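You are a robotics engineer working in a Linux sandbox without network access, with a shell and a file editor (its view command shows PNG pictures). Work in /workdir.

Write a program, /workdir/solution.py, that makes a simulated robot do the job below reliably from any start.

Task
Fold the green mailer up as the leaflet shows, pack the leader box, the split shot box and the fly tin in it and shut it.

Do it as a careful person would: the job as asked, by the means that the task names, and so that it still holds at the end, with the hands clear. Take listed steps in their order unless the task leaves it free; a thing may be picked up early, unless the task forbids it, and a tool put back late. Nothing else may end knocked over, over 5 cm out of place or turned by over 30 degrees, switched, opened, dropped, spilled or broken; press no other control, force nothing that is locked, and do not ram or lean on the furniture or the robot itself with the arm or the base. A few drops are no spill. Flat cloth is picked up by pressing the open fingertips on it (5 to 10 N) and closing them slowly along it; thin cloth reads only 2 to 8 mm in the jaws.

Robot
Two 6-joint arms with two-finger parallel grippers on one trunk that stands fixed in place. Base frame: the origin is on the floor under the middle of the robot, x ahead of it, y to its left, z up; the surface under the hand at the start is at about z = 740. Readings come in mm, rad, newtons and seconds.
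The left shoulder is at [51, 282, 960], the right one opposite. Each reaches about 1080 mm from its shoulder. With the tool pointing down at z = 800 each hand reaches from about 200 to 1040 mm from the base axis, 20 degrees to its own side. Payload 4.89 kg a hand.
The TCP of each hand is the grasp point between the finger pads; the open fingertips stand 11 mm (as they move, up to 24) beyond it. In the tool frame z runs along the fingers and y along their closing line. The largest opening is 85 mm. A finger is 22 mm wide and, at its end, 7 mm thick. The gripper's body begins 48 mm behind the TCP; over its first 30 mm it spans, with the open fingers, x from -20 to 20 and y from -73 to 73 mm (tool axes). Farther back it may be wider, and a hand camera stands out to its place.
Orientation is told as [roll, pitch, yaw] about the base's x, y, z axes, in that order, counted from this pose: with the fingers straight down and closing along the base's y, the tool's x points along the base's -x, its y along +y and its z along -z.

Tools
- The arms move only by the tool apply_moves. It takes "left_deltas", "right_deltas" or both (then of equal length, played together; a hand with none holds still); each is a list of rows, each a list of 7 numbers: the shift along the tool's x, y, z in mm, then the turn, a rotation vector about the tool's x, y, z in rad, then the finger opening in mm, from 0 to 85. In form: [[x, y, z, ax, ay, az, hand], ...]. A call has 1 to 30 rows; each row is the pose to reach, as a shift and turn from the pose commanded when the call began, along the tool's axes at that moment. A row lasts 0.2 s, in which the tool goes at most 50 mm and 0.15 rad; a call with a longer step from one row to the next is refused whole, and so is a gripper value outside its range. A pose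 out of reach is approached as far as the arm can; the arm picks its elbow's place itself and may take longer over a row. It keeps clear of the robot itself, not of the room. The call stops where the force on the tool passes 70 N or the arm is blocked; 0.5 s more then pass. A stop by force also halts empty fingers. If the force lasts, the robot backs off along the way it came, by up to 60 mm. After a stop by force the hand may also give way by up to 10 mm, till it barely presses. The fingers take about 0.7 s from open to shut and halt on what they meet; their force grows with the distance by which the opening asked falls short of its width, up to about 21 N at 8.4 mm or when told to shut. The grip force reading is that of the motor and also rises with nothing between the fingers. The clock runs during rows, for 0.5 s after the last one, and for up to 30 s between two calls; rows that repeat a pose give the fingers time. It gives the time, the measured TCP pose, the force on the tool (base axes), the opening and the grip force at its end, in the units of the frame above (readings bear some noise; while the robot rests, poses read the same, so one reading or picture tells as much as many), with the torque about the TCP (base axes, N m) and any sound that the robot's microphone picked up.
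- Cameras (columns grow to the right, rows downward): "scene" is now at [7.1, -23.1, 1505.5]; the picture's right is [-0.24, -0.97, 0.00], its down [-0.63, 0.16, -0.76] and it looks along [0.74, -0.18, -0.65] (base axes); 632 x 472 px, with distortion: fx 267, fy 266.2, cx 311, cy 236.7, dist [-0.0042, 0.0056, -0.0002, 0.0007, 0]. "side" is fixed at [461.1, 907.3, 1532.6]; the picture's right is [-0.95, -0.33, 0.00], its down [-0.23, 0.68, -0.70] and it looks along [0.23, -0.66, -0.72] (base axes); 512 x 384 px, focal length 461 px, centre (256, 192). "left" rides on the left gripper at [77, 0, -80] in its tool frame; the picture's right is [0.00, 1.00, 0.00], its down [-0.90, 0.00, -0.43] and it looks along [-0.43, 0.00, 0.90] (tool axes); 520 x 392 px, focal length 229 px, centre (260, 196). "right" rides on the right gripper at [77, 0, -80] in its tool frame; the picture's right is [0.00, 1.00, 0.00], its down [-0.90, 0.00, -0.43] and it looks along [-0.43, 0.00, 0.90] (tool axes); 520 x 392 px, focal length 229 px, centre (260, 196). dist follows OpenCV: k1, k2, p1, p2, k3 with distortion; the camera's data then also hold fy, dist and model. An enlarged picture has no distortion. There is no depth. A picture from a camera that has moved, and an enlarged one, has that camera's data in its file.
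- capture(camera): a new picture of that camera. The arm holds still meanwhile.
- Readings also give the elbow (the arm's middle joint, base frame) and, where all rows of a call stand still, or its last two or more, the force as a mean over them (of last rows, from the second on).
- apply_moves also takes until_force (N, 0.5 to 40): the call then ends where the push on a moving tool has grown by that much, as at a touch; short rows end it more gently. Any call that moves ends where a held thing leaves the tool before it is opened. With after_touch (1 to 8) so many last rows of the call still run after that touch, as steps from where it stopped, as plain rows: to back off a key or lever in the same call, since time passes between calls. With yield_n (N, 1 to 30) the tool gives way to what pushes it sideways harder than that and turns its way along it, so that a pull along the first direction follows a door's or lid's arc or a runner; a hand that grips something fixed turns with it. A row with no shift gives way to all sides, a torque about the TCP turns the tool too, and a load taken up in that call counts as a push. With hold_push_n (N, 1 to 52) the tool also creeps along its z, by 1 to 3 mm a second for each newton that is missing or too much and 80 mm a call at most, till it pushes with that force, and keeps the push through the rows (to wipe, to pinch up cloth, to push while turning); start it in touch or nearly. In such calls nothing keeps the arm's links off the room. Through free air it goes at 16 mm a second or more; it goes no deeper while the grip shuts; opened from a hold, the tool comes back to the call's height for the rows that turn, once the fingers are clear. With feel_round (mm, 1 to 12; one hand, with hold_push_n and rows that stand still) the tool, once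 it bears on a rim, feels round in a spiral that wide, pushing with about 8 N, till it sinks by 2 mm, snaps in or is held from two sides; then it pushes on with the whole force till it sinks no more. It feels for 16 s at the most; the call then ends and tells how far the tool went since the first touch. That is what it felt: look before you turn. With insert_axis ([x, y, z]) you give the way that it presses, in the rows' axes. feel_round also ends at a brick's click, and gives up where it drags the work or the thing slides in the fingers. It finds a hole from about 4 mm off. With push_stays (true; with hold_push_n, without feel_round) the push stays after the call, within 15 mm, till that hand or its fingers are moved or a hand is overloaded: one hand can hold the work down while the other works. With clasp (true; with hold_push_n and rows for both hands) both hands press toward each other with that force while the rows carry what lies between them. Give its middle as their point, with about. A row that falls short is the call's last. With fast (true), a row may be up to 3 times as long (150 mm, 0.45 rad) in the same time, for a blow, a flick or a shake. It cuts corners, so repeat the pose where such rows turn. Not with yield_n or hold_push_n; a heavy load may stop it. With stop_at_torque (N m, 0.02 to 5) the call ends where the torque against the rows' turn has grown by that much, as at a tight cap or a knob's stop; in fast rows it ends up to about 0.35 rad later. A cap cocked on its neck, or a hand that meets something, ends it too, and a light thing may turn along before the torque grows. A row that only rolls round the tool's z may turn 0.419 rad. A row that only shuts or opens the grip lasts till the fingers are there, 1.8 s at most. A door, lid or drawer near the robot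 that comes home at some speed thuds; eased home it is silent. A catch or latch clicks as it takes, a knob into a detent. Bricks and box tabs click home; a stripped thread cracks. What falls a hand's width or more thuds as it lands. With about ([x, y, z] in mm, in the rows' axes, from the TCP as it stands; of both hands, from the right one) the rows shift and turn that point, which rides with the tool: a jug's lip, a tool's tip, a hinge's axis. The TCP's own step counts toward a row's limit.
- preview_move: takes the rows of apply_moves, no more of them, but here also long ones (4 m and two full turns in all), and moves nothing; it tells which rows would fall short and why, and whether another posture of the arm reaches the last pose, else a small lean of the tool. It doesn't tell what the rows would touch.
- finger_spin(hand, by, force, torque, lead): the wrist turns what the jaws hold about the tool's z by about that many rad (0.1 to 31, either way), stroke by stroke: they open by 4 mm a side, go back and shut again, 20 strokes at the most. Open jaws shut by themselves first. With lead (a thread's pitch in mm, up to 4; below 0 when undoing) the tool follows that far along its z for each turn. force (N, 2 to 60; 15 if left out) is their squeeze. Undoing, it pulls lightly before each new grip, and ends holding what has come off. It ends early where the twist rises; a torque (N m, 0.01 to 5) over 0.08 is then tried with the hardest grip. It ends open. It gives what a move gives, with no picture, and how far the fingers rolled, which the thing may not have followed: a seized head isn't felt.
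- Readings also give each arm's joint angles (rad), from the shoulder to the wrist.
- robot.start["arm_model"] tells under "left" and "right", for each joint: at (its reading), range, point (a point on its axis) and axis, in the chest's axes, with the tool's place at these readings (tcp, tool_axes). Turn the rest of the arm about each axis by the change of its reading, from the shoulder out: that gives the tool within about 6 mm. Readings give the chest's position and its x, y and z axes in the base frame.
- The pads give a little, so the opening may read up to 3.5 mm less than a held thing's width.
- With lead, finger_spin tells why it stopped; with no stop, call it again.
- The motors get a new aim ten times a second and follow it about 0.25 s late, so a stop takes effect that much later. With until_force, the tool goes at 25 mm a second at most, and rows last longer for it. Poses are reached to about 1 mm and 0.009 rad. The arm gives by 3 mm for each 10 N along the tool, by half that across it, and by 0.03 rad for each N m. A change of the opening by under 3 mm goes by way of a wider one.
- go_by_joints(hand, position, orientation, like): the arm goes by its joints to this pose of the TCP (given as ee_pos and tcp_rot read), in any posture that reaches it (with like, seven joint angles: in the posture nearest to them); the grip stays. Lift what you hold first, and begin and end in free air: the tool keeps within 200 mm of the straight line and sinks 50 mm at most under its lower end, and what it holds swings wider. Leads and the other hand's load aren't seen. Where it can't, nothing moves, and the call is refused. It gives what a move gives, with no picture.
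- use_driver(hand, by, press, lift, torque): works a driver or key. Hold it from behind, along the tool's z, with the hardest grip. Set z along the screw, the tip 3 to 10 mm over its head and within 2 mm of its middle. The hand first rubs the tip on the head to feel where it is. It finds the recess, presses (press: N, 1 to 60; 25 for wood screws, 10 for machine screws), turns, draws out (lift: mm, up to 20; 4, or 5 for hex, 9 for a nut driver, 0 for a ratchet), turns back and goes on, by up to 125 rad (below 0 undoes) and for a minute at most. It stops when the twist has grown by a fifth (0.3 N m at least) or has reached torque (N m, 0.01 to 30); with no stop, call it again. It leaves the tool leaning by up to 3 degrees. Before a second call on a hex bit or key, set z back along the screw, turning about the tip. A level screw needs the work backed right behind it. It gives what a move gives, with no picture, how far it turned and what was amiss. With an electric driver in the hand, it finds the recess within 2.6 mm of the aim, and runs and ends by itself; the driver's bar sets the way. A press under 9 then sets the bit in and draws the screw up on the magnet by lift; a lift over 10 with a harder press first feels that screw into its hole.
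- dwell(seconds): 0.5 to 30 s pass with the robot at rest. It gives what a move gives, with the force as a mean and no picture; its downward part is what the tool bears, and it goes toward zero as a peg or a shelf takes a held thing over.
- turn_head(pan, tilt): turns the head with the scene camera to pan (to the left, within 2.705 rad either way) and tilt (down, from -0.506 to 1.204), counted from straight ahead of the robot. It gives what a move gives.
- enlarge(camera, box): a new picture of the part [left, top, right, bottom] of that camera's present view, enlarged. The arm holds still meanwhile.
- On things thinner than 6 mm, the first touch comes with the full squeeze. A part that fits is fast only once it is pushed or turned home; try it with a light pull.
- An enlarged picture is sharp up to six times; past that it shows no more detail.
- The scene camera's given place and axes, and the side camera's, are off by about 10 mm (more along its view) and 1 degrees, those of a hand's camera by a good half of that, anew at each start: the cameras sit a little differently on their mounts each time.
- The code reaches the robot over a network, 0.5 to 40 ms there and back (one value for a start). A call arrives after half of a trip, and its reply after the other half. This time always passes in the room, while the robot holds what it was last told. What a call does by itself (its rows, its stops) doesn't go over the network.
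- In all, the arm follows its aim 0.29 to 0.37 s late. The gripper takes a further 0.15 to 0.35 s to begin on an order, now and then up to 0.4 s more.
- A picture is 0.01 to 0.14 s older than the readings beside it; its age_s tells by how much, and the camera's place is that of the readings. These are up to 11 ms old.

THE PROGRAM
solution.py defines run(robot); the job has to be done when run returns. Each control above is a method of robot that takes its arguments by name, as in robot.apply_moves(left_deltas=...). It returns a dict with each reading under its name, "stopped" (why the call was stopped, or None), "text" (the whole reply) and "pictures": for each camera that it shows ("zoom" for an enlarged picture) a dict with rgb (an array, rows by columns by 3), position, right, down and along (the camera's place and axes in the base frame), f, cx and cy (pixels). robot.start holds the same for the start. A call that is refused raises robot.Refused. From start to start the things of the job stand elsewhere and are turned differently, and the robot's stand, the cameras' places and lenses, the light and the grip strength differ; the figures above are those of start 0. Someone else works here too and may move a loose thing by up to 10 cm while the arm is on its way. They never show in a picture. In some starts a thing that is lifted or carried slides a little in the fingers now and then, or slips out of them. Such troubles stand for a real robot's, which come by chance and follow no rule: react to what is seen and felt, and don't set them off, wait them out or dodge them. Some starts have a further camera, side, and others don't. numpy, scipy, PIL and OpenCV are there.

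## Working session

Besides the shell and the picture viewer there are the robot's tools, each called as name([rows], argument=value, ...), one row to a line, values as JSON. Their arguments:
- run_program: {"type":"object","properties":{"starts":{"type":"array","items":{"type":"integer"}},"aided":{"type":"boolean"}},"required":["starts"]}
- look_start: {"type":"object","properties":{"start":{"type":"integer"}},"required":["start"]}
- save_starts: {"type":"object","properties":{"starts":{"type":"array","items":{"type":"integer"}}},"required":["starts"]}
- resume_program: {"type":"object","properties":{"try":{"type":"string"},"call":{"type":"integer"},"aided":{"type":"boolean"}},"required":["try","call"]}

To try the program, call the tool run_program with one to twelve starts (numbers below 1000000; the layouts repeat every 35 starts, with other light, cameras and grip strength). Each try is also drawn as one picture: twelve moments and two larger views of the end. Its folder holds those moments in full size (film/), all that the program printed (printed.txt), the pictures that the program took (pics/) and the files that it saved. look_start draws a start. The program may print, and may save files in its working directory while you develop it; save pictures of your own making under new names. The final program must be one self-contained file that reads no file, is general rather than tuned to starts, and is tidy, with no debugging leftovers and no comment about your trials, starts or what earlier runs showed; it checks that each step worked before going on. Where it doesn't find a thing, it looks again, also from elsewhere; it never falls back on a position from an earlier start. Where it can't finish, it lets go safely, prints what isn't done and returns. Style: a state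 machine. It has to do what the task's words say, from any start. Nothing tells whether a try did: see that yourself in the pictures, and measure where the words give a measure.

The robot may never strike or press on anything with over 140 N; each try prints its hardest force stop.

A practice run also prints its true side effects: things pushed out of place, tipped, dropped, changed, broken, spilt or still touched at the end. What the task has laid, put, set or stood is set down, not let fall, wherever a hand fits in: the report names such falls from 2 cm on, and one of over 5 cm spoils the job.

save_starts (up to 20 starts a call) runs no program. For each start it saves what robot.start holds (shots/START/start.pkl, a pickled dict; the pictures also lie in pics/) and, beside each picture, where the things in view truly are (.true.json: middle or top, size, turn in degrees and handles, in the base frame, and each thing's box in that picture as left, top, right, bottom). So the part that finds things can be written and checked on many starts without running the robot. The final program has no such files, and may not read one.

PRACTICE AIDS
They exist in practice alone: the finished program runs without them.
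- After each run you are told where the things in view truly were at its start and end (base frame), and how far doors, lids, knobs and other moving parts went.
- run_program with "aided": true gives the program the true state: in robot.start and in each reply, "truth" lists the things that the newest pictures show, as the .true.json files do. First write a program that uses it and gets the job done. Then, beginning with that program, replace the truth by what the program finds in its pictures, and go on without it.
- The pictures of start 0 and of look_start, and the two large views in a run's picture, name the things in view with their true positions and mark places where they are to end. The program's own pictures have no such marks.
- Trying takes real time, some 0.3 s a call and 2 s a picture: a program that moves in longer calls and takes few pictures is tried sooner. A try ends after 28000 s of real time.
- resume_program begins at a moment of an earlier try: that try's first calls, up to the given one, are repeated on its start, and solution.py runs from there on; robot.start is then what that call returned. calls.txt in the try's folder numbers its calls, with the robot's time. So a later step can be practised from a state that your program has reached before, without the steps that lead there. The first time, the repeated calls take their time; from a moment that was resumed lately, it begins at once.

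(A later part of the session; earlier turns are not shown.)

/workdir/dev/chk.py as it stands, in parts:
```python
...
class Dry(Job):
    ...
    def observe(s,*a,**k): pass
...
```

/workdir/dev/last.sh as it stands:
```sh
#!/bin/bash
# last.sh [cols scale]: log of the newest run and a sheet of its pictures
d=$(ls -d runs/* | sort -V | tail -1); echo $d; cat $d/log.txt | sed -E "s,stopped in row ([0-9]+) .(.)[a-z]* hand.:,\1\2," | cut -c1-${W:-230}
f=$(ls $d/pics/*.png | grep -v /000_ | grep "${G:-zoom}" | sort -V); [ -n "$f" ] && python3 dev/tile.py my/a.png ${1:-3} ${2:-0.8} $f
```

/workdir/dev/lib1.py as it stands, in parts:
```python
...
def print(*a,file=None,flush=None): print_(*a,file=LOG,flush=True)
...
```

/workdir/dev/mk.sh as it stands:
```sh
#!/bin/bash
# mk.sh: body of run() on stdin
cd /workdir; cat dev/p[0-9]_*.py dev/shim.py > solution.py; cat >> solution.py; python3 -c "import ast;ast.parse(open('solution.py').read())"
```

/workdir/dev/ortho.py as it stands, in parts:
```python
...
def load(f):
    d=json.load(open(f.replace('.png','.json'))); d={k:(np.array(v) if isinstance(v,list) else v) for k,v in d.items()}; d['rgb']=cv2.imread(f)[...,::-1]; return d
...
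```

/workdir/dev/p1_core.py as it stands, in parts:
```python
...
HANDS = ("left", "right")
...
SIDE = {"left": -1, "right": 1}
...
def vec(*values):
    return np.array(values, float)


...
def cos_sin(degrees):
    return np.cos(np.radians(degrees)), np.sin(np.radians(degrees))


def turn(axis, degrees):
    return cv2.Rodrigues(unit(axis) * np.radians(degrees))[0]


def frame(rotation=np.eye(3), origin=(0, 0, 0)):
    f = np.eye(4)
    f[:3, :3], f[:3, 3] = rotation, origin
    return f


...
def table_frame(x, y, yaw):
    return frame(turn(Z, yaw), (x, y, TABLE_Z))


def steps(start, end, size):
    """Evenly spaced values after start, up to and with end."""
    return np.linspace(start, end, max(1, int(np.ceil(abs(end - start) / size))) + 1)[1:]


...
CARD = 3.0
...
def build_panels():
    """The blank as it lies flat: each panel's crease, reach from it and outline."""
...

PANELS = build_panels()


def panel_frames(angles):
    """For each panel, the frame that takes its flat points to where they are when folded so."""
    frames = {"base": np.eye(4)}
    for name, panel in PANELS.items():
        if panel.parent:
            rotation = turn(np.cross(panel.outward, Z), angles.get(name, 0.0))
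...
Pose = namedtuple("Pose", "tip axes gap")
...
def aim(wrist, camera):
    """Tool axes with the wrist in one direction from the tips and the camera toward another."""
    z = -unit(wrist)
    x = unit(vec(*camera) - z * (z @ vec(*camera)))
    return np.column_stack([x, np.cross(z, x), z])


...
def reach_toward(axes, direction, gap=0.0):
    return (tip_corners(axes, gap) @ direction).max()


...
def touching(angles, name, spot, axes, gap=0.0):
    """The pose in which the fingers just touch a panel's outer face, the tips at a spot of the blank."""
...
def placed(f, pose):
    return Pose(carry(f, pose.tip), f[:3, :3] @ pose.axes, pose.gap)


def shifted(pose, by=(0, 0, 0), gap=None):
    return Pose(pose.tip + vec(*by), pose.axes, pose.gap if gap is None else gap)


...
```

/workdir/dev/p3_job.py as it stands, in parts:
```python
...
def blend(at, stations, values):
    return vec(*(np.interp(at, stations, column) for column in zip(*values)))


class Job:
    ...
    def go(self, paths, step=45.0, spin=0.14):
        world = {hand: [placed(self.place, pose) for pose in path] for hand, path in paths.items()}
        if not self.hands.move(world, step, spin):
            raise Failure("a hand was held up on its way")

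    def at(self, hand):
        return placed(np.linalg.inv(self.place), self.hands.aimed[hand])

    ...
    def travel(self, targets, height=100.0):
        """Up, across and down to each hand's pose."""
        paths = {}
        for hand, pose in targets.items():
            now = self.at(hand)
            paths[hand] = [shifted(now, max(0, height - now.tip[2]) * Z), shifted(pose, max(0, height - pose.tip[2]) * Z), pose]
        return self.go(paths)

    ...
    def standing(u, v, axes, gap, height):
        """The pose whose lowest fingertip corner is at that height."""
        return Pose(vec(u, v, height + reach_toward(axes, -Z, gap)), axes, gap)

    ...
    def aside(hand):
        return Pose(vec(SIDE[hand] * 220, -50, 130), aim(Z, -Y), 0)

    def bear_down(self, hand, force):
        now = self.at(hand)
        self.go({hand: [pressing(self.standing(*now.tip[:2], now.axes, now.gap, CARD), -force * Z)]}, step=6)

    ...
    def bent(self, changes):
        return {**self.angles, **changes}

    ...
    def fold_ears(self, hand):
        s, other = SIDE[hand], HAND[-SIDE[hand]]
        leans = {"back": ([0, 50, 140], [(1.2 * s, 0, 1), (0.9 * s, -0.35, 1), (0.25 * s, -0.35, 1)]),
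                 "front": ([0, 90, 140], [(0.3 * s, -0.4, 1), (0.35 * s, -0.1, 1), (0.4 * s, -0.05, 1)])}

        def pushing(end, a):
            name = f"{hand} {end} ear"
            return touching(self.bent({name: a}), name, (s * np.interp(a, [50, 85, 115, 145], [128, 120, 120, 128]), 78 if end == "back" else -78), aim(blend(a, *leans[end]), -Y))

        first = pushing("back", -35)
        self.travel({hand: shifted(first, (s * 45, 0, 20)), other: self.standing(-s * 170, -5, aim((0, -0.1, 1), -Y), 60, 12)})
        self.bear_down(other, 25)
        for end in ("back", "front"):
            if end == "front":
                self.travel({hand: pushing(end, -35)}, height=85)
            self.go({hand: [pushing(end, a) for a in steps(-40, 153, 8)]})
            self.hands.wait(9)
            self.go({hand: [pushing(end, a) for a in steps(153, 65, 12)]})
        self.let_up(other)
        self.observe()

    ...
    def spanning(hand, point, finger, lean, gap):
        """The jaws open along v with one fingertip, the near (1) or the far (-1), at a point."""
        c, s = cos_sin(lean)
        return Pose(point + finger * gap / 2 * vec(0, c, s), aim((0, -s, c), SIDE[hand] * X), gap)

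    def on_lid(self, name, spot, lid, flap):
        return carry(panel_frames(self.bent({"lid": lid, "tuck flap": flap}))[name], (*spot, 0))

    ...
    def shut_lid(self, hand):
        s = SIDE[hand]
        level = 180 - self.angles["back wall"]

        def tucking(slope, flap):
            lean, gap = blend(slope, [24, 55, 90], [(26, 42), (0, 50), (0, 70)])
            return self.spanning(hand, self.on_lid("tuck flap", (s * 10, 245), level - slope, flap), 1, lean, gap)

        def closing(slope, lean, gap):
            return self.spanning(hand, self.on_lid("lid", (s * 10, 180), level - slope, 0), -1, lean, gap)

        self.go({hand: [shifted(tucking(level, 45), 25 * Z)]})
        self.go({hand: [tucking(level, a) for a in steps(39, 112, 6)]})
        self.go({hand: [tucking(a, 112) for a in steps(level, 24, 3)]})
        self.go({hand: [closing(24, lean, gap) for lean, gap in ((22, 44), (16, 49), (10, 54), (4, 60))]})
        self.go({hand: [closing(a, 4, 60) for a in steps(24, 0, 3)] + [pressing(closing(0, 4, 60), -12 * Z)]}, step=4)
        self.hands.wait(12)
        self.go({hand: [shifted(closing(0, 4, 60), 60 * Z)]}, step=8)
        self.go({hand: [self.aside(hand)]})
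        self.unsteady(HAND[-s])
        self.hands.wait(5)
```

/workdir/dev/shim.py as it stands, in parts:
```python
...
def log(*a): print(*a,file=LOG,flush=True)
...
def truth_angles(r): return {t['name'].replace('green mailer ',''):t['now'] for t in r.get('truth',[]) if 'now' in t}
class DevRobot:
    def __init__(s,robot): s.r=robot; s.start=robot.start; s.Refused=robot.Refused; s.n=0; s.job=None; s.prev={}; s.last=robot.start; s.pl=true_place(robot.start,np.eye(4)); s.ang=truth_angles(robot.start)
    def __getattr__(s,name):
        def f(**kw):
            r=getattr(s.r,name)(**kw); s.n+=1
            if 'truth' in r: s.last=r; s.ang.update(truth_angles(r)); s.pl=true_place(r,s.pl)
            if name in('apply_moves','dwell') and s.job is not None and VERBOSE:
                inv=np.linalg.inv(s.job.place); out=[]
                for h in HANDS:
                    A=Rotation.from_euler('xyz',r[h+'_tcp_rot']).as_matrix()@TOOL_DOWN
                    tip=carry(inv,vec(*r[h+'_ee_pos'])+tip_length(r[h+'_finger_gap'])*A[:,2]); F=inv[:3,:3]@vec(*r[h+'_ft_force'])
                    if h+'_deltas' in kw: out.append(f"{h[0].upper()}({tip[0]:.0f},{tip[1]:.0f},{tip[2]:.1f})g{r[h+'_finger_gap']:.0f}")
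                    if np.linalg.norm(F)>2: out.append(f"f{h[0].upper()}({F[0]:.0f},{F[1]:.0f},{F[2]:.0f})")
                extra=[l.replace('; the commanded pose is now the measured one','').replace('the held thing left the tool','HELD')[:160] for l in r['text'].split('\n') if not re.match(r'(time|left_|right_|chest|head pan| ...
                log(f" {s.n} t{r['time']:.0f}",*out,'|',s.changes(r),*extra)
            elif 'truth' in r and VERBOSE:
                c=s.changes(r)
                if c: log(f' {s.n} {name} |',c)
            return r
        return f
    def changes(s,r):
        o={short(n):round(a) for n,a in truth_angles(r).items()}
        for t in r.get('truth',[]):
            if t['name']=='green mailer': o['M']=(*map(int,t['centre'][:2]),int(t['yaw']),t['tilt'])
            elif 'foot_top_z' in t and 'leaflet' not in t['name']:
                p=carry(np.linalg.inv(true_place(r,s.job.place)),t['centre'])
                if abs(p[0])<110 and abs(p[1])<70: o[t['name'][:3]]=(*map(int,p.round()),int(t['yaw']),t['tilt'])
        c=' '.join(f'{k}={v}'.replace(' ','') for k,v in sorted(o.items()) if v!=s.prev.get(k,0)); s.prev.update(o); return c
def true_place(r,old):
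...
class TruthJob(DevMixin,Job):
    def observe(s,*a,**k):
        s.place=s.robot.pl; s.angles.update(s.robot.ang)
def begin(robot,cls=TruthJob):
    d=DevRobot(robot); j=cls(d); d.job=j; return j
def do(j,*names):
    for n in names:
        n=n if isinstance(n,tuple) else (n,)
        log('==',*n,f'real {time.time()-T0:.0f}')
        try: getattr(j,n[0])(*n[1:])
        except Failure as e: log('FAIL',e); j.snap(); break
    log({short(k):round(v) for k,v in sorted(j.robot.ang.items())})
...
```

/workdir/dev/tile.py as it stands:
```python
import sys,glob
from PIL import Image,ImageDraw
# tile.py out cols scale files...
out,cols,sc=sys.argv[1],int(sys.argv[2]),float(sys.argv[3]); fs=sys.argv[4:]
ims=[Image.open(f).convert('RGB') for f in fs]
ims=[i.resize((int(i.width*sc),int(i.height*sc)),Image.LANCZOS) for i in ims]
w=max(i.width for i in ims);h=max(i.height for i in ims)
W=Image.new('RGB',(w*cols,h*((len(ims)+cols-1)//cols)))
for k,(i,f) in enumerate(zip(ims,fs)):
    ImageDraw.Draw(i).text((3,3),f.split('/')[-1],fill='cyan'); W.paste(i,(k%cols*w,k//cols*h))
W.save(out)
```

```bash
cd /workdir; sed -i 's/ | cut -c1/ | sed -E "s,stopped in row ([0-9]+) .(.)[a-z]* hand.:,\\1\\2," | cut -c1/' dev/last.sh; dev/last.sh 2 0.9 | tail -n +34
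```

```text
 31 t90 R(159,48,64.0)g20 | M=(701,-76,-95,0) rbe=5
{'B': 86, 'F': 85, 'lbe': 0, 'lfe': -9, 'liw': 0, 'llw': 0, 'low': 0, 'lwt': 0, 'lid': 0, 'rbe': 5, 'rfe': -9, 'riw': 0, 'rlw': 0, 'row': 1, 'rwt': 0}
== fold_ears right real 155
 32 t92 L(-201,-22,110.1)g60 R(159,71,100.9)g0 | lbe=-11
 33 t94 L(-168,-5,14.0)g60 R(155,91,49.3)g0 | 
 34 t95 L(-169,-4,3.5)g62 fL(0,-6,22) | 
 35 t98 fL(1,-6,21) R(129,63,26.1)g0 | rbe=7
 36 t100 fL(1,-6,21) R(119,37,28.6)g0 | rbe=59
 37 t102 fL(0,-6,21) R(91,19,23.6)g0 | rbe=113
 38 t104 fL(0,-5,21) R(71,25,23.6)g0 | B=81 rbe=145
 39 t113 fL(-1,-6,20) | B=80
 40 t115 fL(-0,-5,21) R(110,38,27.9)g0 | rbe=86
 41 t116 fL(-1,-6,22) R(115,38,27.2)g0 | 
 42 t118 fL(-1,-6,21) R(116,-82,25.1)g0 | 
 43 t120 fL(-0,-5,21) R(131,-58,23.6)g0 | M=(702,-76,-94,0) rfe=10
 44 t122 fL(1,-6,20) R(114,-38,26.6)g0 fR(2,0,0) | F=90 M=(702,-76,-94,1) rfe=62
 45 t124 fL(-4,1,19) R(90,-19,27.9)g0 fR(4,-0,0) | F=83 M=(713,-70,-92,1) low=1 rfe=126 row=-1
 46 t126 fL(-5,1,19) R(71,-26,26.5)g0 | F=71 M=(713,-70,-92,0) low=0 rfe=164 row=0
 47 t135 fL(-5,-0,20) | F=70
 48 t137 fL(-5,-0,19) R(109,-36,25.0)g0 | F=71 rfe=98
 49 t138 fL(-5,0,19) R(115,-38,24.8)g0 | 
 50 t139 L(-172,-2,9.2)g60 | M=(712,-70,-92,0) 2l HELD
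 51 t141 L(-172,-1,12.5)g60 R(114,-38,27.4)g0 | 
{'B': 80, 'F': 71, 'lbe': -11, 'lfe': -9, 'liw': 0, 'llw': 0, 'low': 0, 'lwt': 0, 'lid': 0, 'rbe': 86, 'rfe': 98, 'riw': 0, 'rlw': 0, 'row': 0, 'rwt': 0}
== fold_ears left real 243
 52 t144 L(-156,96,44.8)g0 R(172,-5,14.6)g59 | 
 53 t145 R(171,-5,3.3)g62 fR(1,-6,21) | 
 54 t152 L(-70,28,25.4)g0 fR(1,-4,22) | B=79 lbe=149
 55 t162 fR(0,-5,23) | B=78
 56 t164 L(-115,40,30.0)g0 fR(1,-5,24) | lbe=89
 57 t166 L(-114,-94,15.2)g0 fR(-0,-4,23) | 
 58 t172 L(-71,-33,28.6)g0 fR(6,1,21) | F=69 M=(721,-76,-94,0) lfe=168
 59 t181 fR(7,-0,22) | M=(720,-76,-94,0) lfe=167
 60 t183 L(-116,-47,31.3)g0 fR(6,-0,22) | lfe=100
 61 t185 R(173,-3,10.1)g59 | M=(720,-75,-94,0) 2r HELD
 62 t186 L(-116,-48,30.8)g0 R(173,-4,12.8)g59 | 
== straighten_walls real 328
 63 t188 R(169,-4,3.4)g62 fR(0,-5,25) | 
 64 t190 L(-41,-90,42.3)g0 fR(-1,-6,24) | 
 65 t192 L(-39,-60,50.4)g0 fL(0,-2,0) fR(-0,-5,25) | B=77 F=93
 66 t195 fL(-0,-2,0) fR(-1,-4,25) | 
 67 t198 L(-41,-82,46.2)g0 fR(-1,-5,25) | F=86
 68 t201 L(-179,23,117.0)g0 fR(-1,-5,23) | 
 69 t204 L(-124,49,119.5)g0 fR(-1,-5,24) | llw=8
 70 t208 fR(-0,-4,24) | 
 71 t212 L(-221,-52,129.8)g0 fR(0,-4,24) | llw=2
 72 t213 R(169,-4,10.9)g60 |  2r HELD
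 73 t215 L(-222,-51,130.5)g0 R(170,-3,12.9)g60 | 
== raise_side right real 366
 74 t219 L(-36,3,12.6)g0 R(250,-20,9.1)g0 | B=87 lid=1
 75 t220 L(-36,4,3.8)g0 fL(-3,-3,24) | 
 76 t222 fL(-3,-4,24) R(240,-20,1.3)g0 fR(8,-1,0) | 
 77 t225 fL(-3,-1,24) R(233,-20,30.8)g0 fR(10,-3,4) | riw=14 rwt=13
 78 t227 fL(-2,-3,24) R(202,-20,58.6)g0 fR(4,-2,7) | riw=60 rwt=8
 79 t229 fL(-4,-4,24) R(252,-21,29.0)g0 | riw=26 rwt=0
 80 t233 fL(-4,-2,24) R(248,-0,48.0)g30 | M=(721,-75,-94,0)
 81 t235 fL(-3,-2,24) R(201,1,19.3)g30 | 
 82 t237 fL(-1,-2,24) R(192,0,27.9)g3 fR(-5,1,1) | riw=39 row=2 rwt=4
 83 t241 fL(-1,-2,24) R(95,-0,105.1)g3 fR(2,-1,2) | B=86 M=(720,-75,-94,0) rbe=90 riw=8 row=90 rwt=-3
 84 t243 fL(-1,-3,24) fR(2,1,1) | 
 85 t245 fL(-1,-2,22) R(156,-0,86.1)g3 fR(2,2,3) | rbe=86 riw=23 row=48 rwt=0
 86 t247 fL(-1,-1,23) R(169,-0,123.7)g30 | 
== crease_top right real 410
 87 t250 fL(-2,-2,23) R(193,-10,71.3)g0 | llw=1 row=47
 88 t252 fL(-3,-1,25) R(101,-9,68.6)g0 fR(3,-1,1) | rbe=102 rfe=102 riw=30 row=91 rwt=8
 89 t256 fL(-1,-0,23) R(95,-9,66.6)g0 fR(1,-4,18) | F=85 M=(721,-75,-94,0) rbe=108 riw=20 rwt=85
 90 t265 fL(-1,0,22) fR(1,-2,17) | F=84 rbe=105 rfe=100 rwt=88
 91 t268 fL(-2,0,23) R(111,-11,135.6)g0 | rfe=98 riw=24 rwt=51
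== roll_side right real 442
 92 t271 fL(-2,-1,24) R(152,-0,62.3)g60 | rbe=86 riw=26 row=52 rwt=53
 93 t275 fL(-1,-0,23) R(80,0,47.4)g39 | B=85 rbe=92 riw=42 row=90 rwt=84
 94 t276 fL(-2,-1,25) R(81,0,30.6)g37 | rbe=90 rfe=94 riw=51 rwt=93
 95 t281 fL(-2,0,24) | F=85
 96 t283 fL(-2,0,22) R(92,1,28.3)g17 fR(-0,1,6) | rbe=89 rfe=90 riw=95 row=89 rwt=76
 97 t285 fL(-1,0,23) R(95,1,28.0)g9 fR(8,-3,23) | rbe=90 riw=110 row=90 rwt=70
 98 t287 fL(-2,1,23) fR(7,-3,22) | 
 99 t290 fL(-2,-0,23) R(95,1,84.6)g24 | rbe=89 rfe=89 riw=105 rwt=74
== seat_tab right real 473
 100 t293 fL(-2,0,23) R(97,-7,84.8)g0 | riw=104 rwt=75
 101 t295 fL(-1,1,23) R(95,-7,65.4)g0 fR(-0,-3,24) | riw=87 rwt=93 heard: click
 102 t297 fL(-1,1,22) fR(-0,-4,23) | riw=86
 103 t298 fL(-2,0,23) R(95,-8,85.9)g0 | 
 104 t301 fL(-2,-1,24) R(220,-49,128.7)g0 | 
 105 t302 L(-37,4,14.0)g0 | 
== raise_side left real 491
 106 t307 L(-249,-21,10.4)g0 R(35,4,14.5)g0 | 
 107 t308 R(34,4,3.7)g0 fR(1,-7,28) | 
 108 t310 L(-240,-21,1.9)g0 fL(-3,1,-0) fR(1,-6,30) | 
 109 t311 L(-240,-21,2.2)g0 fL(-10,-2,1) fR(1,-4,29) | 
 110 t314 L(-232,-21,30.3)g0 fL(-11,-1,4) fR(1,-4,28) | M=(721,-76,-94,0) liw=14 lwt=12
 111 t316 L(-201,-21,59.2)g0 fL(-4,-1,7) fR(1,-3,28) | liw=59 lwt=9
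 112 t318 L(-252,-20,27.3)g0 fR(1,-3,29) | liw=26 lwt=0
 113 t322 L(-248,-1,49.3)g30 fR(0,-4,29) | 
 114 t324 L(-202,-1,21.2)g30 fR(1,-4,29) | 
 115 t326 L(-193,-1,28.8)g3 fL(5,0,0) fR(1,-2,28) | M=(721,-75,-94,0) liw=38 low=2 lwt=4
 116 t330 L(-95,-0,106.0)g3 fL(-3,1,2) fR(-0,-3,28) | M=(722,-75,-94,0) liw=8 low=90 lwt=-3
 117 t333 fL(-3,2,2) fR(2,-2,29) | 
 118 t334 L(-156,-0,87.0)g3 fL(-1,0,3) fR(0,-1,29) | liw=23 low=48 lwt=0
 119 t336 L(-169,-1,121.8)g30 fR(1,-2,28) | liw=24
== crease_top left real 543
 120 t339 L(-191,-9,71.8)g0 fR(1,-5,30) | low=47
 121 t341 L(-101,-10,69.6)g0 fR(1,-4,28) | liw=28 low=91 lwt=5
 122 t346 L(-96,-8,66.7)g0 fL(-1,-1,14) fR(-1,-2,28) | F=84 lfe=98 liw=24 low=89 lwt=86
 123 t354 fL(-0,-1,14) fR(1,-2,27) | lfe=97 lwt=87
 124 t357 L(-112,-11,136.2)g0 fR(0,-1,29) | liw=25 lwt=51
== roll_side left real 577
 125 t360 L(-152,0,62.8)g60 fR(1,-2,30) | lfe=96 liw=26 low=51 lwt=53
 126 t366 L(-80,-0,48.8)g40 fR(0,-1,28) | B=84 lfe=95 liw=42 low=89 lwt=84 riw=87
 127 t368 L(-83,-1,29.9)g37 fR(-1,-1,28) | lfe=91 liw=53 lwt=93
 128 t372 fR(1,-1,28) | lfe=90
 129 t375 L(-94,0,29.3)g12 fL(3,-1,3) fR(-0,-1,28) | lfe=89 liw=105 low=90 lwt=70
 130 t377 L(-95,0,27.9)g10 fL(-0,-6,21) fR(-0,-0,26) | liw=101 lwt=79
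 131 t379 fL(-1,-5,22) fR(-0,1,27) | liw=100 lwt=81 heard: click
 132 t382 L(-96,2,85.0)g24 fR(0,-1,27) | liw=99
== seat_tab left real 616
 133 t386 L(-97,-8,86.1)g0 fR(-0,-1,29) | 
 134 t388 L(-96,-7,65.4)g0 fL(1,-3,18) fR(-1,1,26) | lfe=90 liw=88 lwt=91
 135 t390 fL(1,-4,18) fR(-1,1,27) | lwt=92
 136 t391 L(-98,-9,85.1)g0 fR(-0,0,28) | 
 137 t394 L(-221,-50,130.8)g0 fR(0,-0,28) | 
 138 t396 R(34,4,14.2)g0 | 
== snap ('scene',) real 637
== fold_wing right real 639
 140 t399 L(-105,-15,76.4)g50 R(220,-52,129.8)g0 | lfe=89
 141 t401 L(-102,-15,63.6)g52 fL(-1,-3,24) | lbe=90 lfe=90
 142 t405 fL(-2,-3,24) R(112,107,120.3)g0 | M=(722,-76,-94,0) liw=87
 143 t410 fL(-2,-3,24) R(52,43,113.4)g0 | lid=-3 llw=-2 rlw=168
 144 t420 fL(-0,-3,23) | M=(723,-76,-94,0) rlw=167
 145 t424 fL(-1,-2,23) R(218,-49,129.5)g0 | B=87 lid=-2 llw=-1 rlw=99
 146 t426 L(-103,-15,68.3)g50 | lbe=89 4l HELD
 147 t427 L(-102,-14,75.2)g50 R(220,-50,130.3)g0 | 
 148 t430 L(-220,-51,131.3)g0 | 
== fold_wing left real 697
 149 t434 L(-220,-50,129.7)g0 R(102,-18,73.7)g50 | 
 150 t435 R(101,-17,64.2)g52 fR(1,-6,27) | rbe=90 rfe=90
 151 t438 L(-110,97,122.2)g0 fR(1,-4,28) | 
 152 t444 L(-53,36,117.3)g0 fL(-1,-1,-1) fR(2,-3,28) | M=(724,-76,-94,1) lid=-4 liw=88 llw=163 lwt=91 rfe=91
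 153 t453 fR(1,-1,27) | M=(725,-76,-94,1) lid=-3 llw=161
 154 t457 L(-221,-51,131.5)g0 fR(1,-2,27) | B=90 M=(725,-76,-94,0) lid=-2 llw=95 rfe=90
 155 t458 R(100,-16,69.5)g49 | rbe=89 4r HELD
 156 t459 L(-220,-50,129.8)g0 R(100,-16,75.9)g49 | 
 157 t464 R(220,-50,128.8)g0 | 
== snap ('scene',) real 749
{'B': 90, 'F': 84, 'lbe': 89, 'lfe': 90, 'liw': 88, 'llw': 95, 'low': 90, 'lwt': 91, 'lid': -2, 'rbe': 89, 'rfe': 90, 'riw': 87, 'rlw': 99, 'row': 90, 'rwt': 93, 'T': 0}
== fold_flap left real 749
 159 t466 L(-219,-51,129.9)g0 R(170,-37,120.1)g50 | 
 160 t467 L(-220,-50,130.0)g0 R(112,-19,103.3)g50 | 
 161 t469 L(-220,-49,130.1)g0 R(103,-17,75.1)g50 | 
 162 t470 R(101,-17,64.0)g52 fR(3,-2,23) | lid=-1 rbe=90
 163 t472 L(-167,-26,248.4)g50 fR(2,-3,23) | 
 164 t474 L(-64,24,246.6)g50 fR(-0,-2,24) | 
 165 t476 L(-11,50,242.6)g50 fR(3,-2,24) | 
 166 t477 L(-11,50,200.5)g50 fR(1,-2,23) | 
 167 t480 L(-10,51,200.5)g2 fR(0,-2,24) | lid=0
 168 t481 L(-11,35,196.6)g3 fL(0,-2,2) fR(1,-2,23) | B=89 T=27 lid=1
 169 t483 L(-11,26,184.9)g3 fL(0,-2,2) fR(1,-2,24) | B=88 T=56
 170 t485 L(-11,24,173.4)g3 fL(-1,-1,3) fR(2,-2,24) | B=87 T=77
 171 t489 fL(1,-1,2) fR(1,-2,23) | T=78
 172 t491 L(-10,19,156.4)g38 fL(1,-1,2) fR(0,-3,23) | T=70 lid=6
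 173 t492 L(-10,18,151.1)g51 fL(-0,-0,3) fR(1,-2,24) | T=68
 174 t494 L(-11,6,158.3)g51 fL(2,1,3) fR(1,-2,24) | T=62 lid=7
 175 t496 L(-11,0,151.0)g51 fL(-1,-0,6) fR(1,-2,23) | T=87
 176 t497 L(-11,4,143.0)g51 fL(-2,-1,6) fR(1,-2,23) | T=108 lid=5
 177 t504 fL(-1,-1,5) fR(1,-2,23) | M=(726,-76,-94,0) T=109
 178 t505 L(-11,8,172.0)g50 fR(1,-0,24) | T=64 lid=2
 179 t506 L(-11,14,204.4)g50 fR(2,-2,22) | 
== shut_lid left real 817
 180 t508 L(-11,63,213.2)g70 fR(1,-3,24) | 
 181 t510 L(-11,54,175.5)g70 fR(3,-1,22) | T=76 lid=3
 182 t512 L(-10,54,157.7)g71 fL(-1,0,3) fR(3,-1,24) | M=(726,-75,-94,0) T=101 lid=4
 183 t512 L(-11,55,155.2)g71 fL(0,-1,2) fR(3,-1,23) | T=105 lid=3
 184 t515 L(-11,25,141.5)g60 fR(3,-1,23) | T=107 lid=11
 185 t517 L(-11,5,132.7)g60 fL(-2,8,16) fR(3,-1,23) | T=54 lid=16
 186 t519 L(-11,-14,116.9)g61 fL(-5,1,20) fR(4,-1,21) | M=(725,-75,-94,0) T=51 lid=33
 187 t520 L(-11,-25,98.1)g63 fL(-7,-5,19) fR(3,-1,22) | M=(726,-75,-94,0) T=42 lid=54 lwt=90 rbe=91
 188 t522 L(-10,-39,91.7)g61 fL(-1,-4,5) fR(5,2,21) | M=(729,-76,-95,0) T=-17 lid=74 rfe=91 rwt=92
 189 t524 L(-10,-44,72.7)g60 fL(-4,-5,4) fR(3,3,20) | M=(730,-76,-95,0) T=-35 lid=88
 190 t526 L(-9,-46,62.6)g60 fL(0,-2,4) fR(2,1,3) | T=-41 lfe=89 lid=96 rbe=90 4l HELD
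 191 t528 L(-9,-45,59.8)g60 fL(2,-2,4) R(101,-14,63.4)g51 fR(5,-0,28) | T=-45 lid=98 rbe=91
 192 t540 fL(1,-2,3) fR(3,0,28) | riw=88
 193 t542 L(-9,-43,101.1)g60 fR(2,-0,28) | T=-6 lid=69
 194 t543 L(-9,-43,122.3)g60 fR(3,0,28) | lid=61
 195 t545 L(-66,-43,122.2)g3 fL(1,-1,2) | M=(737,-37,-69,0) T=-62 lid=69 rfe=89 riw=87 5r HELD
 196 t546 L(-164,-48,126.7)g3 R(101,-18,51.8)g50 | M=(747,100,-27,0) T=-63 lid=66 liw=89
 197 t548 L(-217,-48,128.4)g3 fL(2,0,2) R(101,-18,51.8)g50 | M=(742,172,-5,0) T=-62 lid=65
 198 t549 fL(-0,-0,2) R(102,-18,64.6)g50 | M=(742,173,-5,0)
 199 t551 R(182,-36,97.6)g0 | 
 200 t552 fL(1,-1,3) R(209,-48,121.8)g0 | M=(742,172,-5,0)
 201 t553 fL(-0,-1,2) R(220,-50,130.3)g0 | M=(742,173,-5,0)
 202 t559 fL(-0,0,2) | 
== snap ('scene', 'side') (0, 0, 40) 300 real 904
{'B': 87, 'F': 84, 'lbe': 89, 'lfe': 89, 'liw': 89, 'llw': 95, 'low': 90, 'lwt': 90, 'lid': 65, 'rbe': 91, 'rfe': 89, 'riw': 87, 'rlw': 99, 'row': 90, 'rwt': 92, 'T': -62}
```

```bash
cd /workdir
python3 - <<'EOF'
s=open('dev/p1_core.py').read()
s=s.replace('''PANELS = build_panels()
''','''PANELS = build_panels()

# Size, then how each thing is laid down: its middle, the side of the finger held higher, its height in the fingers.
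Thing = namedtuple("Thing", "length width height berth high_side grip")
THINGS = {"leader box": Thing(75, 52, 17, (50, 3), 1, 3),
          "fly tin": Thing(53, 53, 18, (-52.5, 17), -1, 3),
          "split shot box": Thing(60, 40, 17, (1.5, -9), 1, 5.5)}
''')
open('dev/p1_core.py','w').write(s)
s=open('dev/p3_job.py').read()
a=s.index('''        leans = {"back"'''); b=s.index('''        for end in ("back", "front"):''')
s=s[:a]+'''        leans = {"back": ([0, 50, 140], [(1.1 * s, 0, 1), (0.9 * s, -0.35, 1), (0.3 * s, -0.4, 1)]),
                 "front": ([0, 90, 140], [(0.3 * s, -0.45, 1), (0.52 * s, -0.1, 1), (0.45 * s, 0.05, 1)])}

        def pushing(end, a):
            name, height = f"{hand} {end} ear", np.interp(a, [20, 100, 153], [63, 75, 64])
            pose = touching(self.bent({name: a}), name, (s * 127, height if end == "back" else -height), aim(blend(a, *leans[end]), -Y))
            return shifted(pose, max(0, 7 + reach_toward(pose.axes, -Z) - pose.tip[2]) * Z)

        first = pushing("back", -35)
        self.travel({hand: shifted(first, (s * 45, 0, 20)), other: self.standing(-s * 175, -5, aim((0, -0.1, 1), -Y), 76, 12)})
        self.bear_down(other, 35)
'''+s[b:]
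a=s.index("        def tucking(slope, flap):"); b=s.index("        def closing(")
s=s[:a]+'''        def tucking(slope, flap, slack=1.0):
            """The near finger holds the flap in while the far one lies against the lid."""
            lean = np.interp(slope, [24, 60], [26, 0])
            near, far = (self.on_lid(name, (s * 10, v), level - slope, flap) for name, v in (("tuck flap", 245), ("lid", 200)))
            c, sin = cos_sin(slope)
            gap = (far - near) @ (0, sin, c) / cos_sin(slope + lean)[1]
            return self.spanning(hand, near, 1, lean, gap + slack)

'''+s[b:]
a=s.index("        self.go({hand: [shifted(tucking(level, 45)"); b=s.index("        self.go({hand: [closing(24, lean, gap)")
s=s[:a]+'''        self.go({hand: [shifted(tucking(level, 45, 25), 25 * Z)]})
        self.go({hand: [tucking(level, a, 25) for a in steps(39, 116, 6)]})
        self.go({hand: [tucking(level, 116, slack) for slack in steps(25, 1, 6)] + [tucking(a, 116) for a in steps(level, 24, 3)]})
'''+s[b:]
s=s.replace('''60 * Z)]}, step=8)
        self.go({hand: [self.aside(hand)]})''','''30 * Z)]}, step=8)
        self.travel({hand: self.aside(hand)}, height=230)''')
s+='''
    def pack(self, name):
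        thing = THINGS[name]
        lying = np.linalg.inv(self.place) @ self.things[name]
        hand = "left" if lying[0, 3] < 0 else "right"
        along = lying[:3, 0] * -np.sign(lying[1, 0]) if thing.length > thing.width else -Y
        lying = frame(np.column_stack([np.cross(-along, Z), -along, Z]), lying[:3, 3])
        grip = self.standing(0, -4, aim((0, -0.29, 1), -Y), 0, thing.grip)
        wide = thing.width + 24
        self.travel({hand: shifted(placed(lying, grip), 30 * Z, wide)})
        self.go({hand: [shifted(placed(lying, grip), gap=wide)]}, step=10)
        self.go({hand: [shifted(placed(lying, grip), gap=gap) for gap in (thing.width + 10, thing.width, thing.width - 12, thing.width - 12)]})
        self.go({hand: [shifted(self.at(hand), 20 * Z)]}, step=10)
        edge = vec(-thing.high_side * thing.width / 2, 0, 0)
        tilt = turn(Y, -17 * thing.high_side)
        laid = shifted(placed(frame(tilt, vec(*thing.berth, CARD + 0.5) + edge - tilt @ edge), grip), gap=thing.width - 12)
        back = -laid.axes[:, 2] * (1, 0.3, 1)
        self.travel({hand: shifted(laid, 20 * Z + 70 * back)}, height=95)
        self.go({hand: [shifted(laid, 20 * Z), laid]}, step=10)
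        self.go({hand: [shifted(laid, gap=thing.width + 6)] * 3})
        self.go({hand: [shifted(laid, by, thing.width + 6) for by in (10 * Z, 10 * Z + 85 * back)]}, step=12)
        self.go({hand: [self.aside(hand)]})
        self.observe()
'''
open('dev/p3_job.py','w').write(s)
s=open('dev/shim.py').read()
s=s.replace("s.place=s.robot.pl; s.angles.update(s.robot.ang)","s.place=s.robot.pl; s.angles.update(s.robot.ang); s.things=s.robot.th")
s=s.replace("s.ang=truth_angles(robot.start)","s.ang=truth_angles(robot.start); s.th=true_things(robot.start)").replace("s.pl=true_place(r,s.pl)\n","s.pl=true_place(r,s.pl); s.th.update(true_things(r))\n")
s=s.replace("class DevRobot:","def true_things(r): return {t['name']:table_frame(*t['centre'][:2],t['yaw']) for t in r.get('truth',[]) if t['name'] in THINGS}\nclass DevRobot:")
s=s.replace("if np.linalg.norm(F)>2: out.append","if np.linalg.norm(F)>2 and (h+'_deltas' in kw or np.linalg.norm(F-s.prev.get(h,0))>5): s.prev[h]=F; out.append")
open('dev/shim.py','w').write(s)
EOF
python3 - <<'EOF'
import json
for t in json.load(open('/workdir/shots/16/pics/000_scene.true.json')):
    if 'mailer' not in t['name']: print(t)
exec(open('/workdir/dev/chk.py').read())
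A={'front wall':85,'back wall':87,**{f'{h} {e}':90 for h in HANDS for e in('front ear','back ear','outer wall','wall top','inner wall')}}
d=Dry(A,lim=9); d.world=table_frame(720,-75,-94)
d.things={n:np.linalg.inv(d.world)@table_frame(*p) for n,p in (('leader box',(863,-352,107)),('split shot box',(573,-371,-164)),('fly tin',(615,174,0)))}
for n in THINGS: print(n); d.pack(n)
d=Dry({'front wall':85,'back wall':86},lim=8); d.skip=('right front ear','right back ear'); d.fold_ears('right')
EOF
```

```text
Traceback (most recent call last):
  File "<stdin>", line 3, in <module>
TypeError: string indices must be integers, not 'str'
```

```bash
cd /workdir; python3 - <<'EOF' | sed 's/right /r/g; s/left /l/g' | cut -c1-220
import json
J=json.load(open('/workdir/shots/16/pics/000_scene.true.json')); print(J.keys())
for t in J['things']:
    if 'mailer' not in t['name'] or 'leaf' in t['name']: print(t)
exec(open('/workdir/dev/chk.py').read())
A={'front wall':85,'back wall':87,**{f'{h} {e}':90 for h in HANDS for e in('front ear','back ear','outer wall','wall top','inner wall')}}
d=Dry(A,lim=9); d.world=table_frame(720,-75,-94)
d.things={n:np.linalg.inv(d.world)@table_frame(*p) for n,p in (('leader box',(863,-352,107)),('split shot box',(573,-371,-164)),('fly tin',(615,174,0)))}
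for n in THINGS: print(n); d.pack(n)
d=Dry({'front wall':85,'back wall':86},lim=8); d.skip=('right front ear','right back ear'); d.fold_ears('right')
EOF
```

```text
dict_keys(['time_s', 'things'])
{'name': 'leader box', 'centre': [863.0, -352.0, 748.0], 'size': [75.0, 52.0, 17.0], 'yaw': 107.0, 'tilt': 0, 'foot_top_z': [740.0, 757.0], 'box': [353, 193, 376, 209]}
{'name': 'split shot box', 'centre': [573.0, -371.0, 748.0], 'size': [60.0, 40.0, 17.0], 'yaw': -164.0, 'tilt': 0, 'foot_top_z': [740.0, 757.0], 'box': [383, 246, 404, 265]}
{'name': 'fly tin', 'centre': [615.0, 174.0, 749.0], 'size': [53.0, 53.0, 18.0], 'yaw': -50.0, 'tilt': 0, 'foot_top_z': [740.0, 758.0], 'box': [221, 256, 238, 272]}
leader box
 go 5 {'r:lid/b': 0, 'r:tuck flap/b': 0, 'r:rlid wing/b': 0, 'r:lid/f': 0, 'r:tuck flap/f': 8, 'r:rlid wing/f': 0}
 go 7 {'r:rwall top/f': 6, 'r:rinner wall/f': 6}
 go 8 {'r:rinner wall/f': 6}
fly tin
 go 16 {'l:lwall top/f': 4, 'l:linner wall/f': 3, 'l:lback ear/f': 8}
 go 17 {'l:lwall top/f': 7, 'l:linner wall/f': 3, 'l:lback ear/f': 8}
split shot box
 go 24 {'r:front wall/f': 7, 'r:front wall/b': 7}
 go 25 {'r:front wall/f': 7, 'r:front wall/b': 7, 'r:lwall top/b': 5, 'r:linner wall/b': 5}
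 go 26 {'r:front wall/f': 8, 'r:front wall/b': 8, 'r:lwall top/b': 9, 'r:linner wall/b': 8}
 go 26 ARM {'arms': 24}
 go 1 ARM {'r:wall': -10}
 go 2 {'l:louter wall/f': 0, 'l:linner wall/f': 0}
 go 3 {'r:rlid wing/b': 6, 'r:base/f': 4, 'r:router wall/f': 4}
 go 3 ARM {'r:wall': -1}
 go 4 {'r:base/f': 4}
 go 6 {'r:base/f': 6, 'r:router wall/f': 5, 'r:rfront ear/b': 0}
 go 7 {'r:rfront ear/b': 0}
 go 8 {'l:louter wall/f': 0, 'l:linner wall/f': 0}
```

```bash
cd /workdir; python3 - <<'EOF'
s=open('dev/p3_job.py').read()
s=s.replace('''        self.travel({hand: shifted(laid, 20 * Z + 70 * back)}, height=95)
''','''        self.travel({hand: Pose(vec(SIDE[hand] * 230, -40, 100), laid.axes, laid.gap)})
        self.travel({hand: shifted(laid, 20 * Z + 70 * back)})
''')
open('dev/p3_job.py','w').write(s)
EOF
dev/mk.sh <<'EOF'
def run(robot):
    import os
    j=begin(robot); j.observe(); log(os.getcwd())
    do(j,'raise_front_wall','raise_back_wall',('fold_ears','right'))
    side=lambda h:[(n,h) for n in('raise_side','crease_top','roll_side','seat_tab')]
    do(j,('fold_ears','left'),'straighten_walls',*side('right'),*side('left'))
    do(j,*[('pack',n) for n in THINGS],('snap',('scene',),(0,0,20),260))
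    do(j,('fold_wing','right'),('fold_wing','left'),('fold_flap','left'))
    j.hands.ROWS=5
    do(j,('shut_lid','left'),('snap',('scene',),(0,0,40),300))
EOF
```

```text
(no output)
```

run_program(starts=[16], aided=true)

```text
start 16: the program ran to its end; ended at 529 s after 186 calls; force stops 0; side effects: order box right side is still touched; order box right roll is still touched; picture: runs/031_start16/film.png
truly, at the start (base frame, mm): green mailer middle [701.0, -79.0, 741.0], turned -95.0 degrees; leader box middle [863.0, -352.0, 748.0], turned 107.0 degrees; green mailer inside top [705.0, -79.0, 743.0], turned -95.0 degrees; split shot box middle [573.0, -371.0, 748.0], turned -164.0 degrees; fly tin middle [615.0, 174.0, 749.0], turned -50.0 degrees; green mailer right inner wall middle [682.0, -277.0, 741.0], turned to -0.0 degrees (shut 90.0, open 0.0); green mailer right wall top middle [685.0, -243.0, 741.0], turned to -0.0 degrees (shut 90.0, open 0.0); green mailer right outer wall middle [688.0, -208.0, 741.0], turned to -0.0 degrees (shut 90.0, open 0.0); green mailer right front ear middle [608.0, -188.0, 741.0], turned to -0.0 degrees (shut 90.0, open 0.0); green mailer left inner wall middle [720.0, 119.0, 741.0], turned to -0.0 degrees (shut 90.0, open 0.0); green mailer left front ear middle [631.0, 46.0, 741.0], turned to -0.0 degrees (shut 90.0, open 0.0); green mailer left wall top middle [716.0, 85.0, 741.0], turned to -0.0 degrees (shut 90.0, open 0.0); green mailer left outer wall middle [713.0, 51.0, 741.0], turned to -0.0 degrees (shut 90.0, open 0.0); green mailer right back ear middle [771.0, -203.0, 741.0], turned to 0.0 degrees (shut 90.0, open 0.0); green mailer left back ear middle [793.0, 31.0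, 741.0], turned to 0.0 degrees (shut 90.0, open 0.0); green mailer front wall middle [618.0, -71.0, 741.0], turned to 0.0 degrees (shut 90.0, open 0.0)
truly, at the end (base frame, mm): green mailer middle [733.0, -106.0, 741.0], turned -79.0 degrees; leader box middle [726.0, -134.0, 751.0], turned -170.0 degrees; green mailer inside top [737.0, -105.0, 743.0], turned -79.0 degrees; split shot box middle [724.0, -99.0, 763.0], turned -170.0 degrees; fly tin middle [744.0, -49.0, 752.0], turned -53.0 degrees; green mailer right wall top middle [751.0, -199.0, 804.0], turned to 91.1 degrees (shut 90.0, open 0.0); green mailer right front ear middle [719.0, -205.0, 774.0], turned to 90.0 degrees (shut 90.0, open 0.0); green mailer right outer wall middle [751.0, -202.0, 773.0], turned to 90.4 degrees (shut 90.0, open 0.0); green mailer right inner wall middle [750.0, -195.0, 774.0], turned to 88.3 degrees (shut 90.0, open 0.0); green mailer tuck flap middle [797.0, -94.0, 932.0], turned to -0.0 degrees (shut 90.0, open 0.0); green mailer right lid wing middle [784.0, -182.0, 856.0], turned to 97.5 degrees (shut 90.0, open 0.0); green mailer right back ear middle [781.0, -193.0, 773.0], turned to 90.0 degrees (shut 90.0, open 0.0); green mailer front wall middle [679.0, -116.0, 773.0], turned to 84.1 degrees (shut 90.0, open 0.0); green mailer lid middle [791.0, -95.0, 854.0], turned to -1.4 degrees (shut 90.0, open 0.0); green mailer back wall middle [785.0, -96.0, 773.0], turned to 86.8 degrees (shut 90.0, open 0.0); green mailer left lid wing middle [752.0, -16.0, 856.0], turned to 94.6 degrees (shut 90.0, open 0.0)
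truly, parts that move: green mailer right inner wall turns from 90 (shut) to 0 (open) degrees: -0 at the start, -0.2 to 99.5 on the way, 88.3 at the end; green mailer right wall top turns from 90 (shut) to 0 (open) degrees: -0 at the start, -3 to 96.7 on the way, 91.1 at the end; green mailer right outer wall turns from 90 (shut) to 0 (open) degrees: -0 at the start, -0 to 90.6 on the way, 90.4 at the end; green mailer right front ear turns from 90 (shut) to 0 (open) degrees: -0 at the start, -21.7 to 151 on the way, 90 at the end; green mailer left inner wall turns from 90 (shut) to 0 (open) degrees: -0 at the start, -0.2 to 103.2 on the way, 89.8 at the end; green mailer left front ear turns from 90 (shut) to 0 (open) degrees: -0 at the start, -21.7 to 157.5 on the way, 89.4 at the end; green mailer left wall top turns from 90 (shut) to 0 (open) degrees: -0 at the start, -2.4 to 93.2 on the way, 89.5 at the end; green mailer left outer wall turns from 90 (shut) to 0 (open) degrees: -0 at the start, -0.1 to 91.9 on the way, 89.5 at the end
```

```bash
cd /workdir; dev/last.sh 2 0.9 | awk '/^==/{p=($2~/ears|straig|pack|wing|flap|lid/)} p||/FAIL|^\/|^{/'
```

```text
/workdir/runs/031_start16
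== fold_ears right real 128
 32 t94 L(-175,-3,11.8)g76 R(155,94,34.5)g0 | lbe=-12
 33 t96 L(-174,-3,3.4)g79 fL(-0,-9,32) | 
 34 t103 R(73,25,12.8)g0 | B=81 rbe=146
 35 t113 | 
 36 t115 R(118,34,19.4)g0 | rbe=87
 37 t117 R(113,-81,12.8)g0 | 
 38 t123 R(73,-25,13.5)g0 | B=80 F=84 M=(704,-77,-95,0) rfe=151
 39 t132 fR(0,1,2) | 
 40 t134 R(116,-35,17.0)g0 | F=80 M=(704,-77,-96,0) rfe=90
 41 t136 L(-174,-3,9.6)g75 | M=(704,-77,-95,0) 3l HELD
 42 t137 L(-173,-3,13.1)g76 R(115,-35,16.5)g0 | 
{'B': 80, 'F': 80, 'lbe': -12, 'lfe': -9, 'liw': 0, 'llw': 0, 'low': 0, 'lwt': 0, 'lid': 0, 'rbe': 87, 'rfe': 90, 'riw': 0, 'rlw': 0, 'row': 0, 'rwt': 0}
== fold_ears left real 194
 43 t139 L(-147,102,33.9)g0 R(173,-7,12.9)g76 | 
 44 t142 R(173,-5,3.3)g80 fR(0,-12,35) | 
 45 t148 L(-72,27,12.9)g0 | B=81 lbe=149 llw=1
 46 t158 | 
 47 t160 L(-117,37,23.4)g0 | M=(705,-77,-95,0) lbe=89
 48 t162 L(-114,-86,12.2)g0 | 
 49 t168 L(-72,-27,12.8)g0 | B=79 F=83 M=(706,-77,-96,0) lfe=158
 50 t177 | F=82 lfe=157
 51 t180 L(-115,-36,20.5)g0 | F=79 lfe=94
 52 t181 R(172,-3,12.1)g76 |  3r HELD
 53 t183 L(-115,-38,20.4)g0 R(173,-5,13.2)g76 | 
== straighten_walls real 251
 54 t184 R(173,-7,3.6)g79 fR(2,-6,20) | 
 55 t187 L(-41,-90,40.3)g0 | 
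 56 t189 L(-39,-60,49.5)g0 fL(-0,-2,-0) | F=93
 57 t193 | 
 58 t195 L(-41,-82,44.9)g0 | F=86
 59 t198 L(-184,21,116.2)g0 | 
 60 t201 L(-124,49,121.5)g0 fL(-1,2,0) | llw=9
 61 t205 | 
 62 t209 L(-219,-52,132.1)g0 | llw=2
 63 t210 R(173,-9,10.3)g76 |  2r HELD
 64 t212 L(-220,-51,130.8)g0 R(173,-6,13.1)g76 | 
{'B': 85, 'F': 85, 'lbe': 90, 'lfe': 89, 'liw': 86, 'llw': 1, 'low': 90, 'lwt': 93, 'lid': 1, 'rbe': 89, 'rfe': 89, 'riw': 87, 'rlw': 0, 'row': 90, 'rwt': 93}
== pack leader box real 552
 130 t395 R(256,175,39.7)g76 | M=(746,-98,-76,0) rlw=-1
 131 t396 R(256,174,7.9)g76 | 
 132 t398 R(255,173,8.4)g51 | 
 133 t399 R(254,173,28.3)g51 | 
 134 t402 R(228,-40,103.6)g51 | lbe=89
 135 t404 R(25,-7,101.8)g51 | lea=(-4,-38,99,174,17) lid=0
 136 t406 R(42,6,39.4)g51 fR(-5,12,32) | F=84 M=(744,-99,-76,5) lea=(12,-29,44,159,46) liw=88 lwt=92 riw=88 rwt=92
 137 t407 R(47,0,20.2)g59 fR(-0,0,6) | M=(737,-103,-78,2) lea=(11,-22,42,158,42) lwt=91 rwt=91
 138 t410 R(21,-8,107.5)g58 | M=(734,-104,-79,0) lea=(11,-20,40,157,45)
 139 t411 R(220,-50,132.3)g0 | 
== pack fly tin real 570
 140 t413 L(-296,-67,33.4)g77 | 
 141 t414 L(-295,-66,3.5)g77 | 
 142 t416 L(-295,-67,5.0)g52 | 
 143 t417 L(-296,-67,25.1)g52 | 
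 144 t419 L(-229,-41,100.4)g52 | 
 145 t421 L(-31,8,101.7)g52 | fly=(-29,12,107,-49,17)
 146 t423 L(-48,13,19.7)g52 fL(-0,2,4) | M=(734,-105,-79,0) fly=(-48,18,25,-49,16) lea=(13,-21,40,163,44)
 147 t424 L(-49,13,15.6)g59 fL(0,0,4) | M=(730,-107,-79,0) fly=(-52,22,12,-52,0) lea=(15,-21,40,161,45)
 148 t427 L(-27,5,103.3)g59 | lea=(16,-21,40,161,45)
 149 t428 L(-221,-52,128.4)g0 | 
== pack split shot box real 586
 150 t430 R(230,-208,39.7)g65 | 
 151 t432 R(229,-210,9.7)g64 | 
 152 t433 R(229,-209,10.0)g40 | 
 153 t434 R(228,-210,30.2)g40 | 
 154 t436 R(229,-40,102.9)g40 | 
 155 t439 R(-23,-20,104.8)g40 | spl=(-23,-16,105,-169,17)
 156 t442 R(-3,-12,28.2)g40 fR(-0,-2,15) | lea=(23,-12,12,-169,3) spl=(-4,-8,28,-169,17)
 157 t443 R(-2,-13,18.7)g46 | lea=(25,-11,11,-170,0) spl=(-6,-7,27,-169,41)
 158 t445 R(-26,-23,106.5)g46 | fly=(-54,22,12,-53,0) lea=(26,-12,11,-170,0) spl=(-9,-7,23,-170,47)
 159 t448 R(217,-49,131.0)g0 | 
{'B': 85, 'F': 84, 'lbe': 89, 'lfe': 89, 'liw': 88, 'llw': 1, 'low': 90, 'lwt': 91, 'lid': 0, 'rbe': 89, 'rfe': 89, 'riw': 88, 'rlw': -1, 'row': 90, 'rwt': 91, 'T': 0}
== fold_wing right real 605
 161 t452 L(-103,-16,73.9)g50 R(217,-49,131.3)g0 | 
 162 t454 L(-100,-16,64.4)g51 fL(-3,-2,26) | M=(731,-107,-79,0) lbe=90 lfe=91 liw=89
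 163 t458 R(112,105,123.4)g0 | lbe=91 spl=(-9,-7,23,-170,46)
 164 t463 R(50,42,115.1)g0 | lid=-3 llw=0 rlw=165
 165 t473 | fly=(-54,21,12,-53,0) lea=(26,-11,11,-170,0) rlw=164 spl=(-8,-8,23,-170,46)
 166 t476 R(216,-50,130.9)g0 | B=87 M=(731,-108,-79,0) fly=(-55,21,12,-53,0) lid=-2 rlw=98
 167 t478 L(-100,-16,68.4)g50 | lbe=89 lfe=89 lwt=90 4l HELD
 168 t480 L(-99,-15,75.6)g50 R(220,-50,130.6)g0 | 
 169 t483 L(-221,-50,130.3)g0 | 
== fold_wing left real 649
 170 t487 L(-220,-49,130.8)g0 R(103,-16,74.8)g50 | 
 171 t488 R(101,-16,64.1)g52 fR(2,-3,27) | rbe=90 rfe=91
 172 t491 L(-111,100,126.1)g0 | spl=(-8,-7,23,-170,45)
 173 t498 L(-52,39,115.2)g0 fL(-1,-2,-0) | M=(732,-107,-79,0) fly=(-54,22,12,-53,0) lea=(26,-12,11,-170,0) lid=-3 liw=90 llw=159 spl=(-8,-8,23,-170,45)
 174 t507 | fly=(-54,23,12,-53,0) lea=(26,-11,11,-170,0) spl=(-9,-8,23,-170,45)
 175 t511 L(-218,-51,130.1)g0 | fly=(-54,22,12,-53,0) lea=(26,-12,11,-170,0) lid=-2 llw=95
 176 t512 R(99,-17,68.8)g50 | fly=(-54,21,12,-53,0) lea=(26,-13,11,-170,0) rbe=89 rfe=89 4r HELD
 177 t514 L(-220,-51,130.6)g0 R(100,-16,76.4)g50 | 
 178 t517 R(220,-51,129.8)g0 | spl=(-8,-8,23,-170,45)
== fold_flap left real 695
 179 t521 L(-221,-51,130.6)g0 R(104,-17,76.1)g50 | spl=(-9,-8,23,-170,45)
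 180 t523 R(102,-17,64.2)g50 fR(3,-5,26) | rbe=90 rfe=90
 181 t527 L(-33,51,245.6)g50 | M=(733,-106,-79,0) fly=(-54,22,12,-53,0) lea=(26,-12,11,-170,0) lid=-1 spl=(-9,-7,23,-170,44) left hand out of reach, approached as far as the arm can: row 14 (row 14: joint 3 at its end (1 is at the
FAIL a hand was held up on its way
{'B': 87, 'F': 84, 'lbe': 89, 'lfe': 89, 'liw': 90, 'llw': 95, 'low': 90, 'lwt': 90, 'lid': -1, 'rbe': 90, 'rfe': 90, 'riw': 88, 'rlw': 98, 'row': 90, 'rwt': 91, 'T': 0}
== shut_lid left real 709
 184 t529 L(-22,57,229.4)g47 |  left hand out of reach, approached as far as the arm can: row 2 (row 2: joint 3 at its end (1 is at the shoulder); short by 22.0 mm and 0.087 rad)
FAIL a hand was held up on its way
{'B': 87, 'F': 84, 'lbe': 89, 'lfe': 89, 'liw': 90, 'llw': 95, 'low': 90, 'lwt': 90, 'lid': -1, 'rbe': 90, 'rfe': 90, 'riw': 88, 'rlw': 98, 'row': 90, 'rwt': 91, 'T': 0}
```

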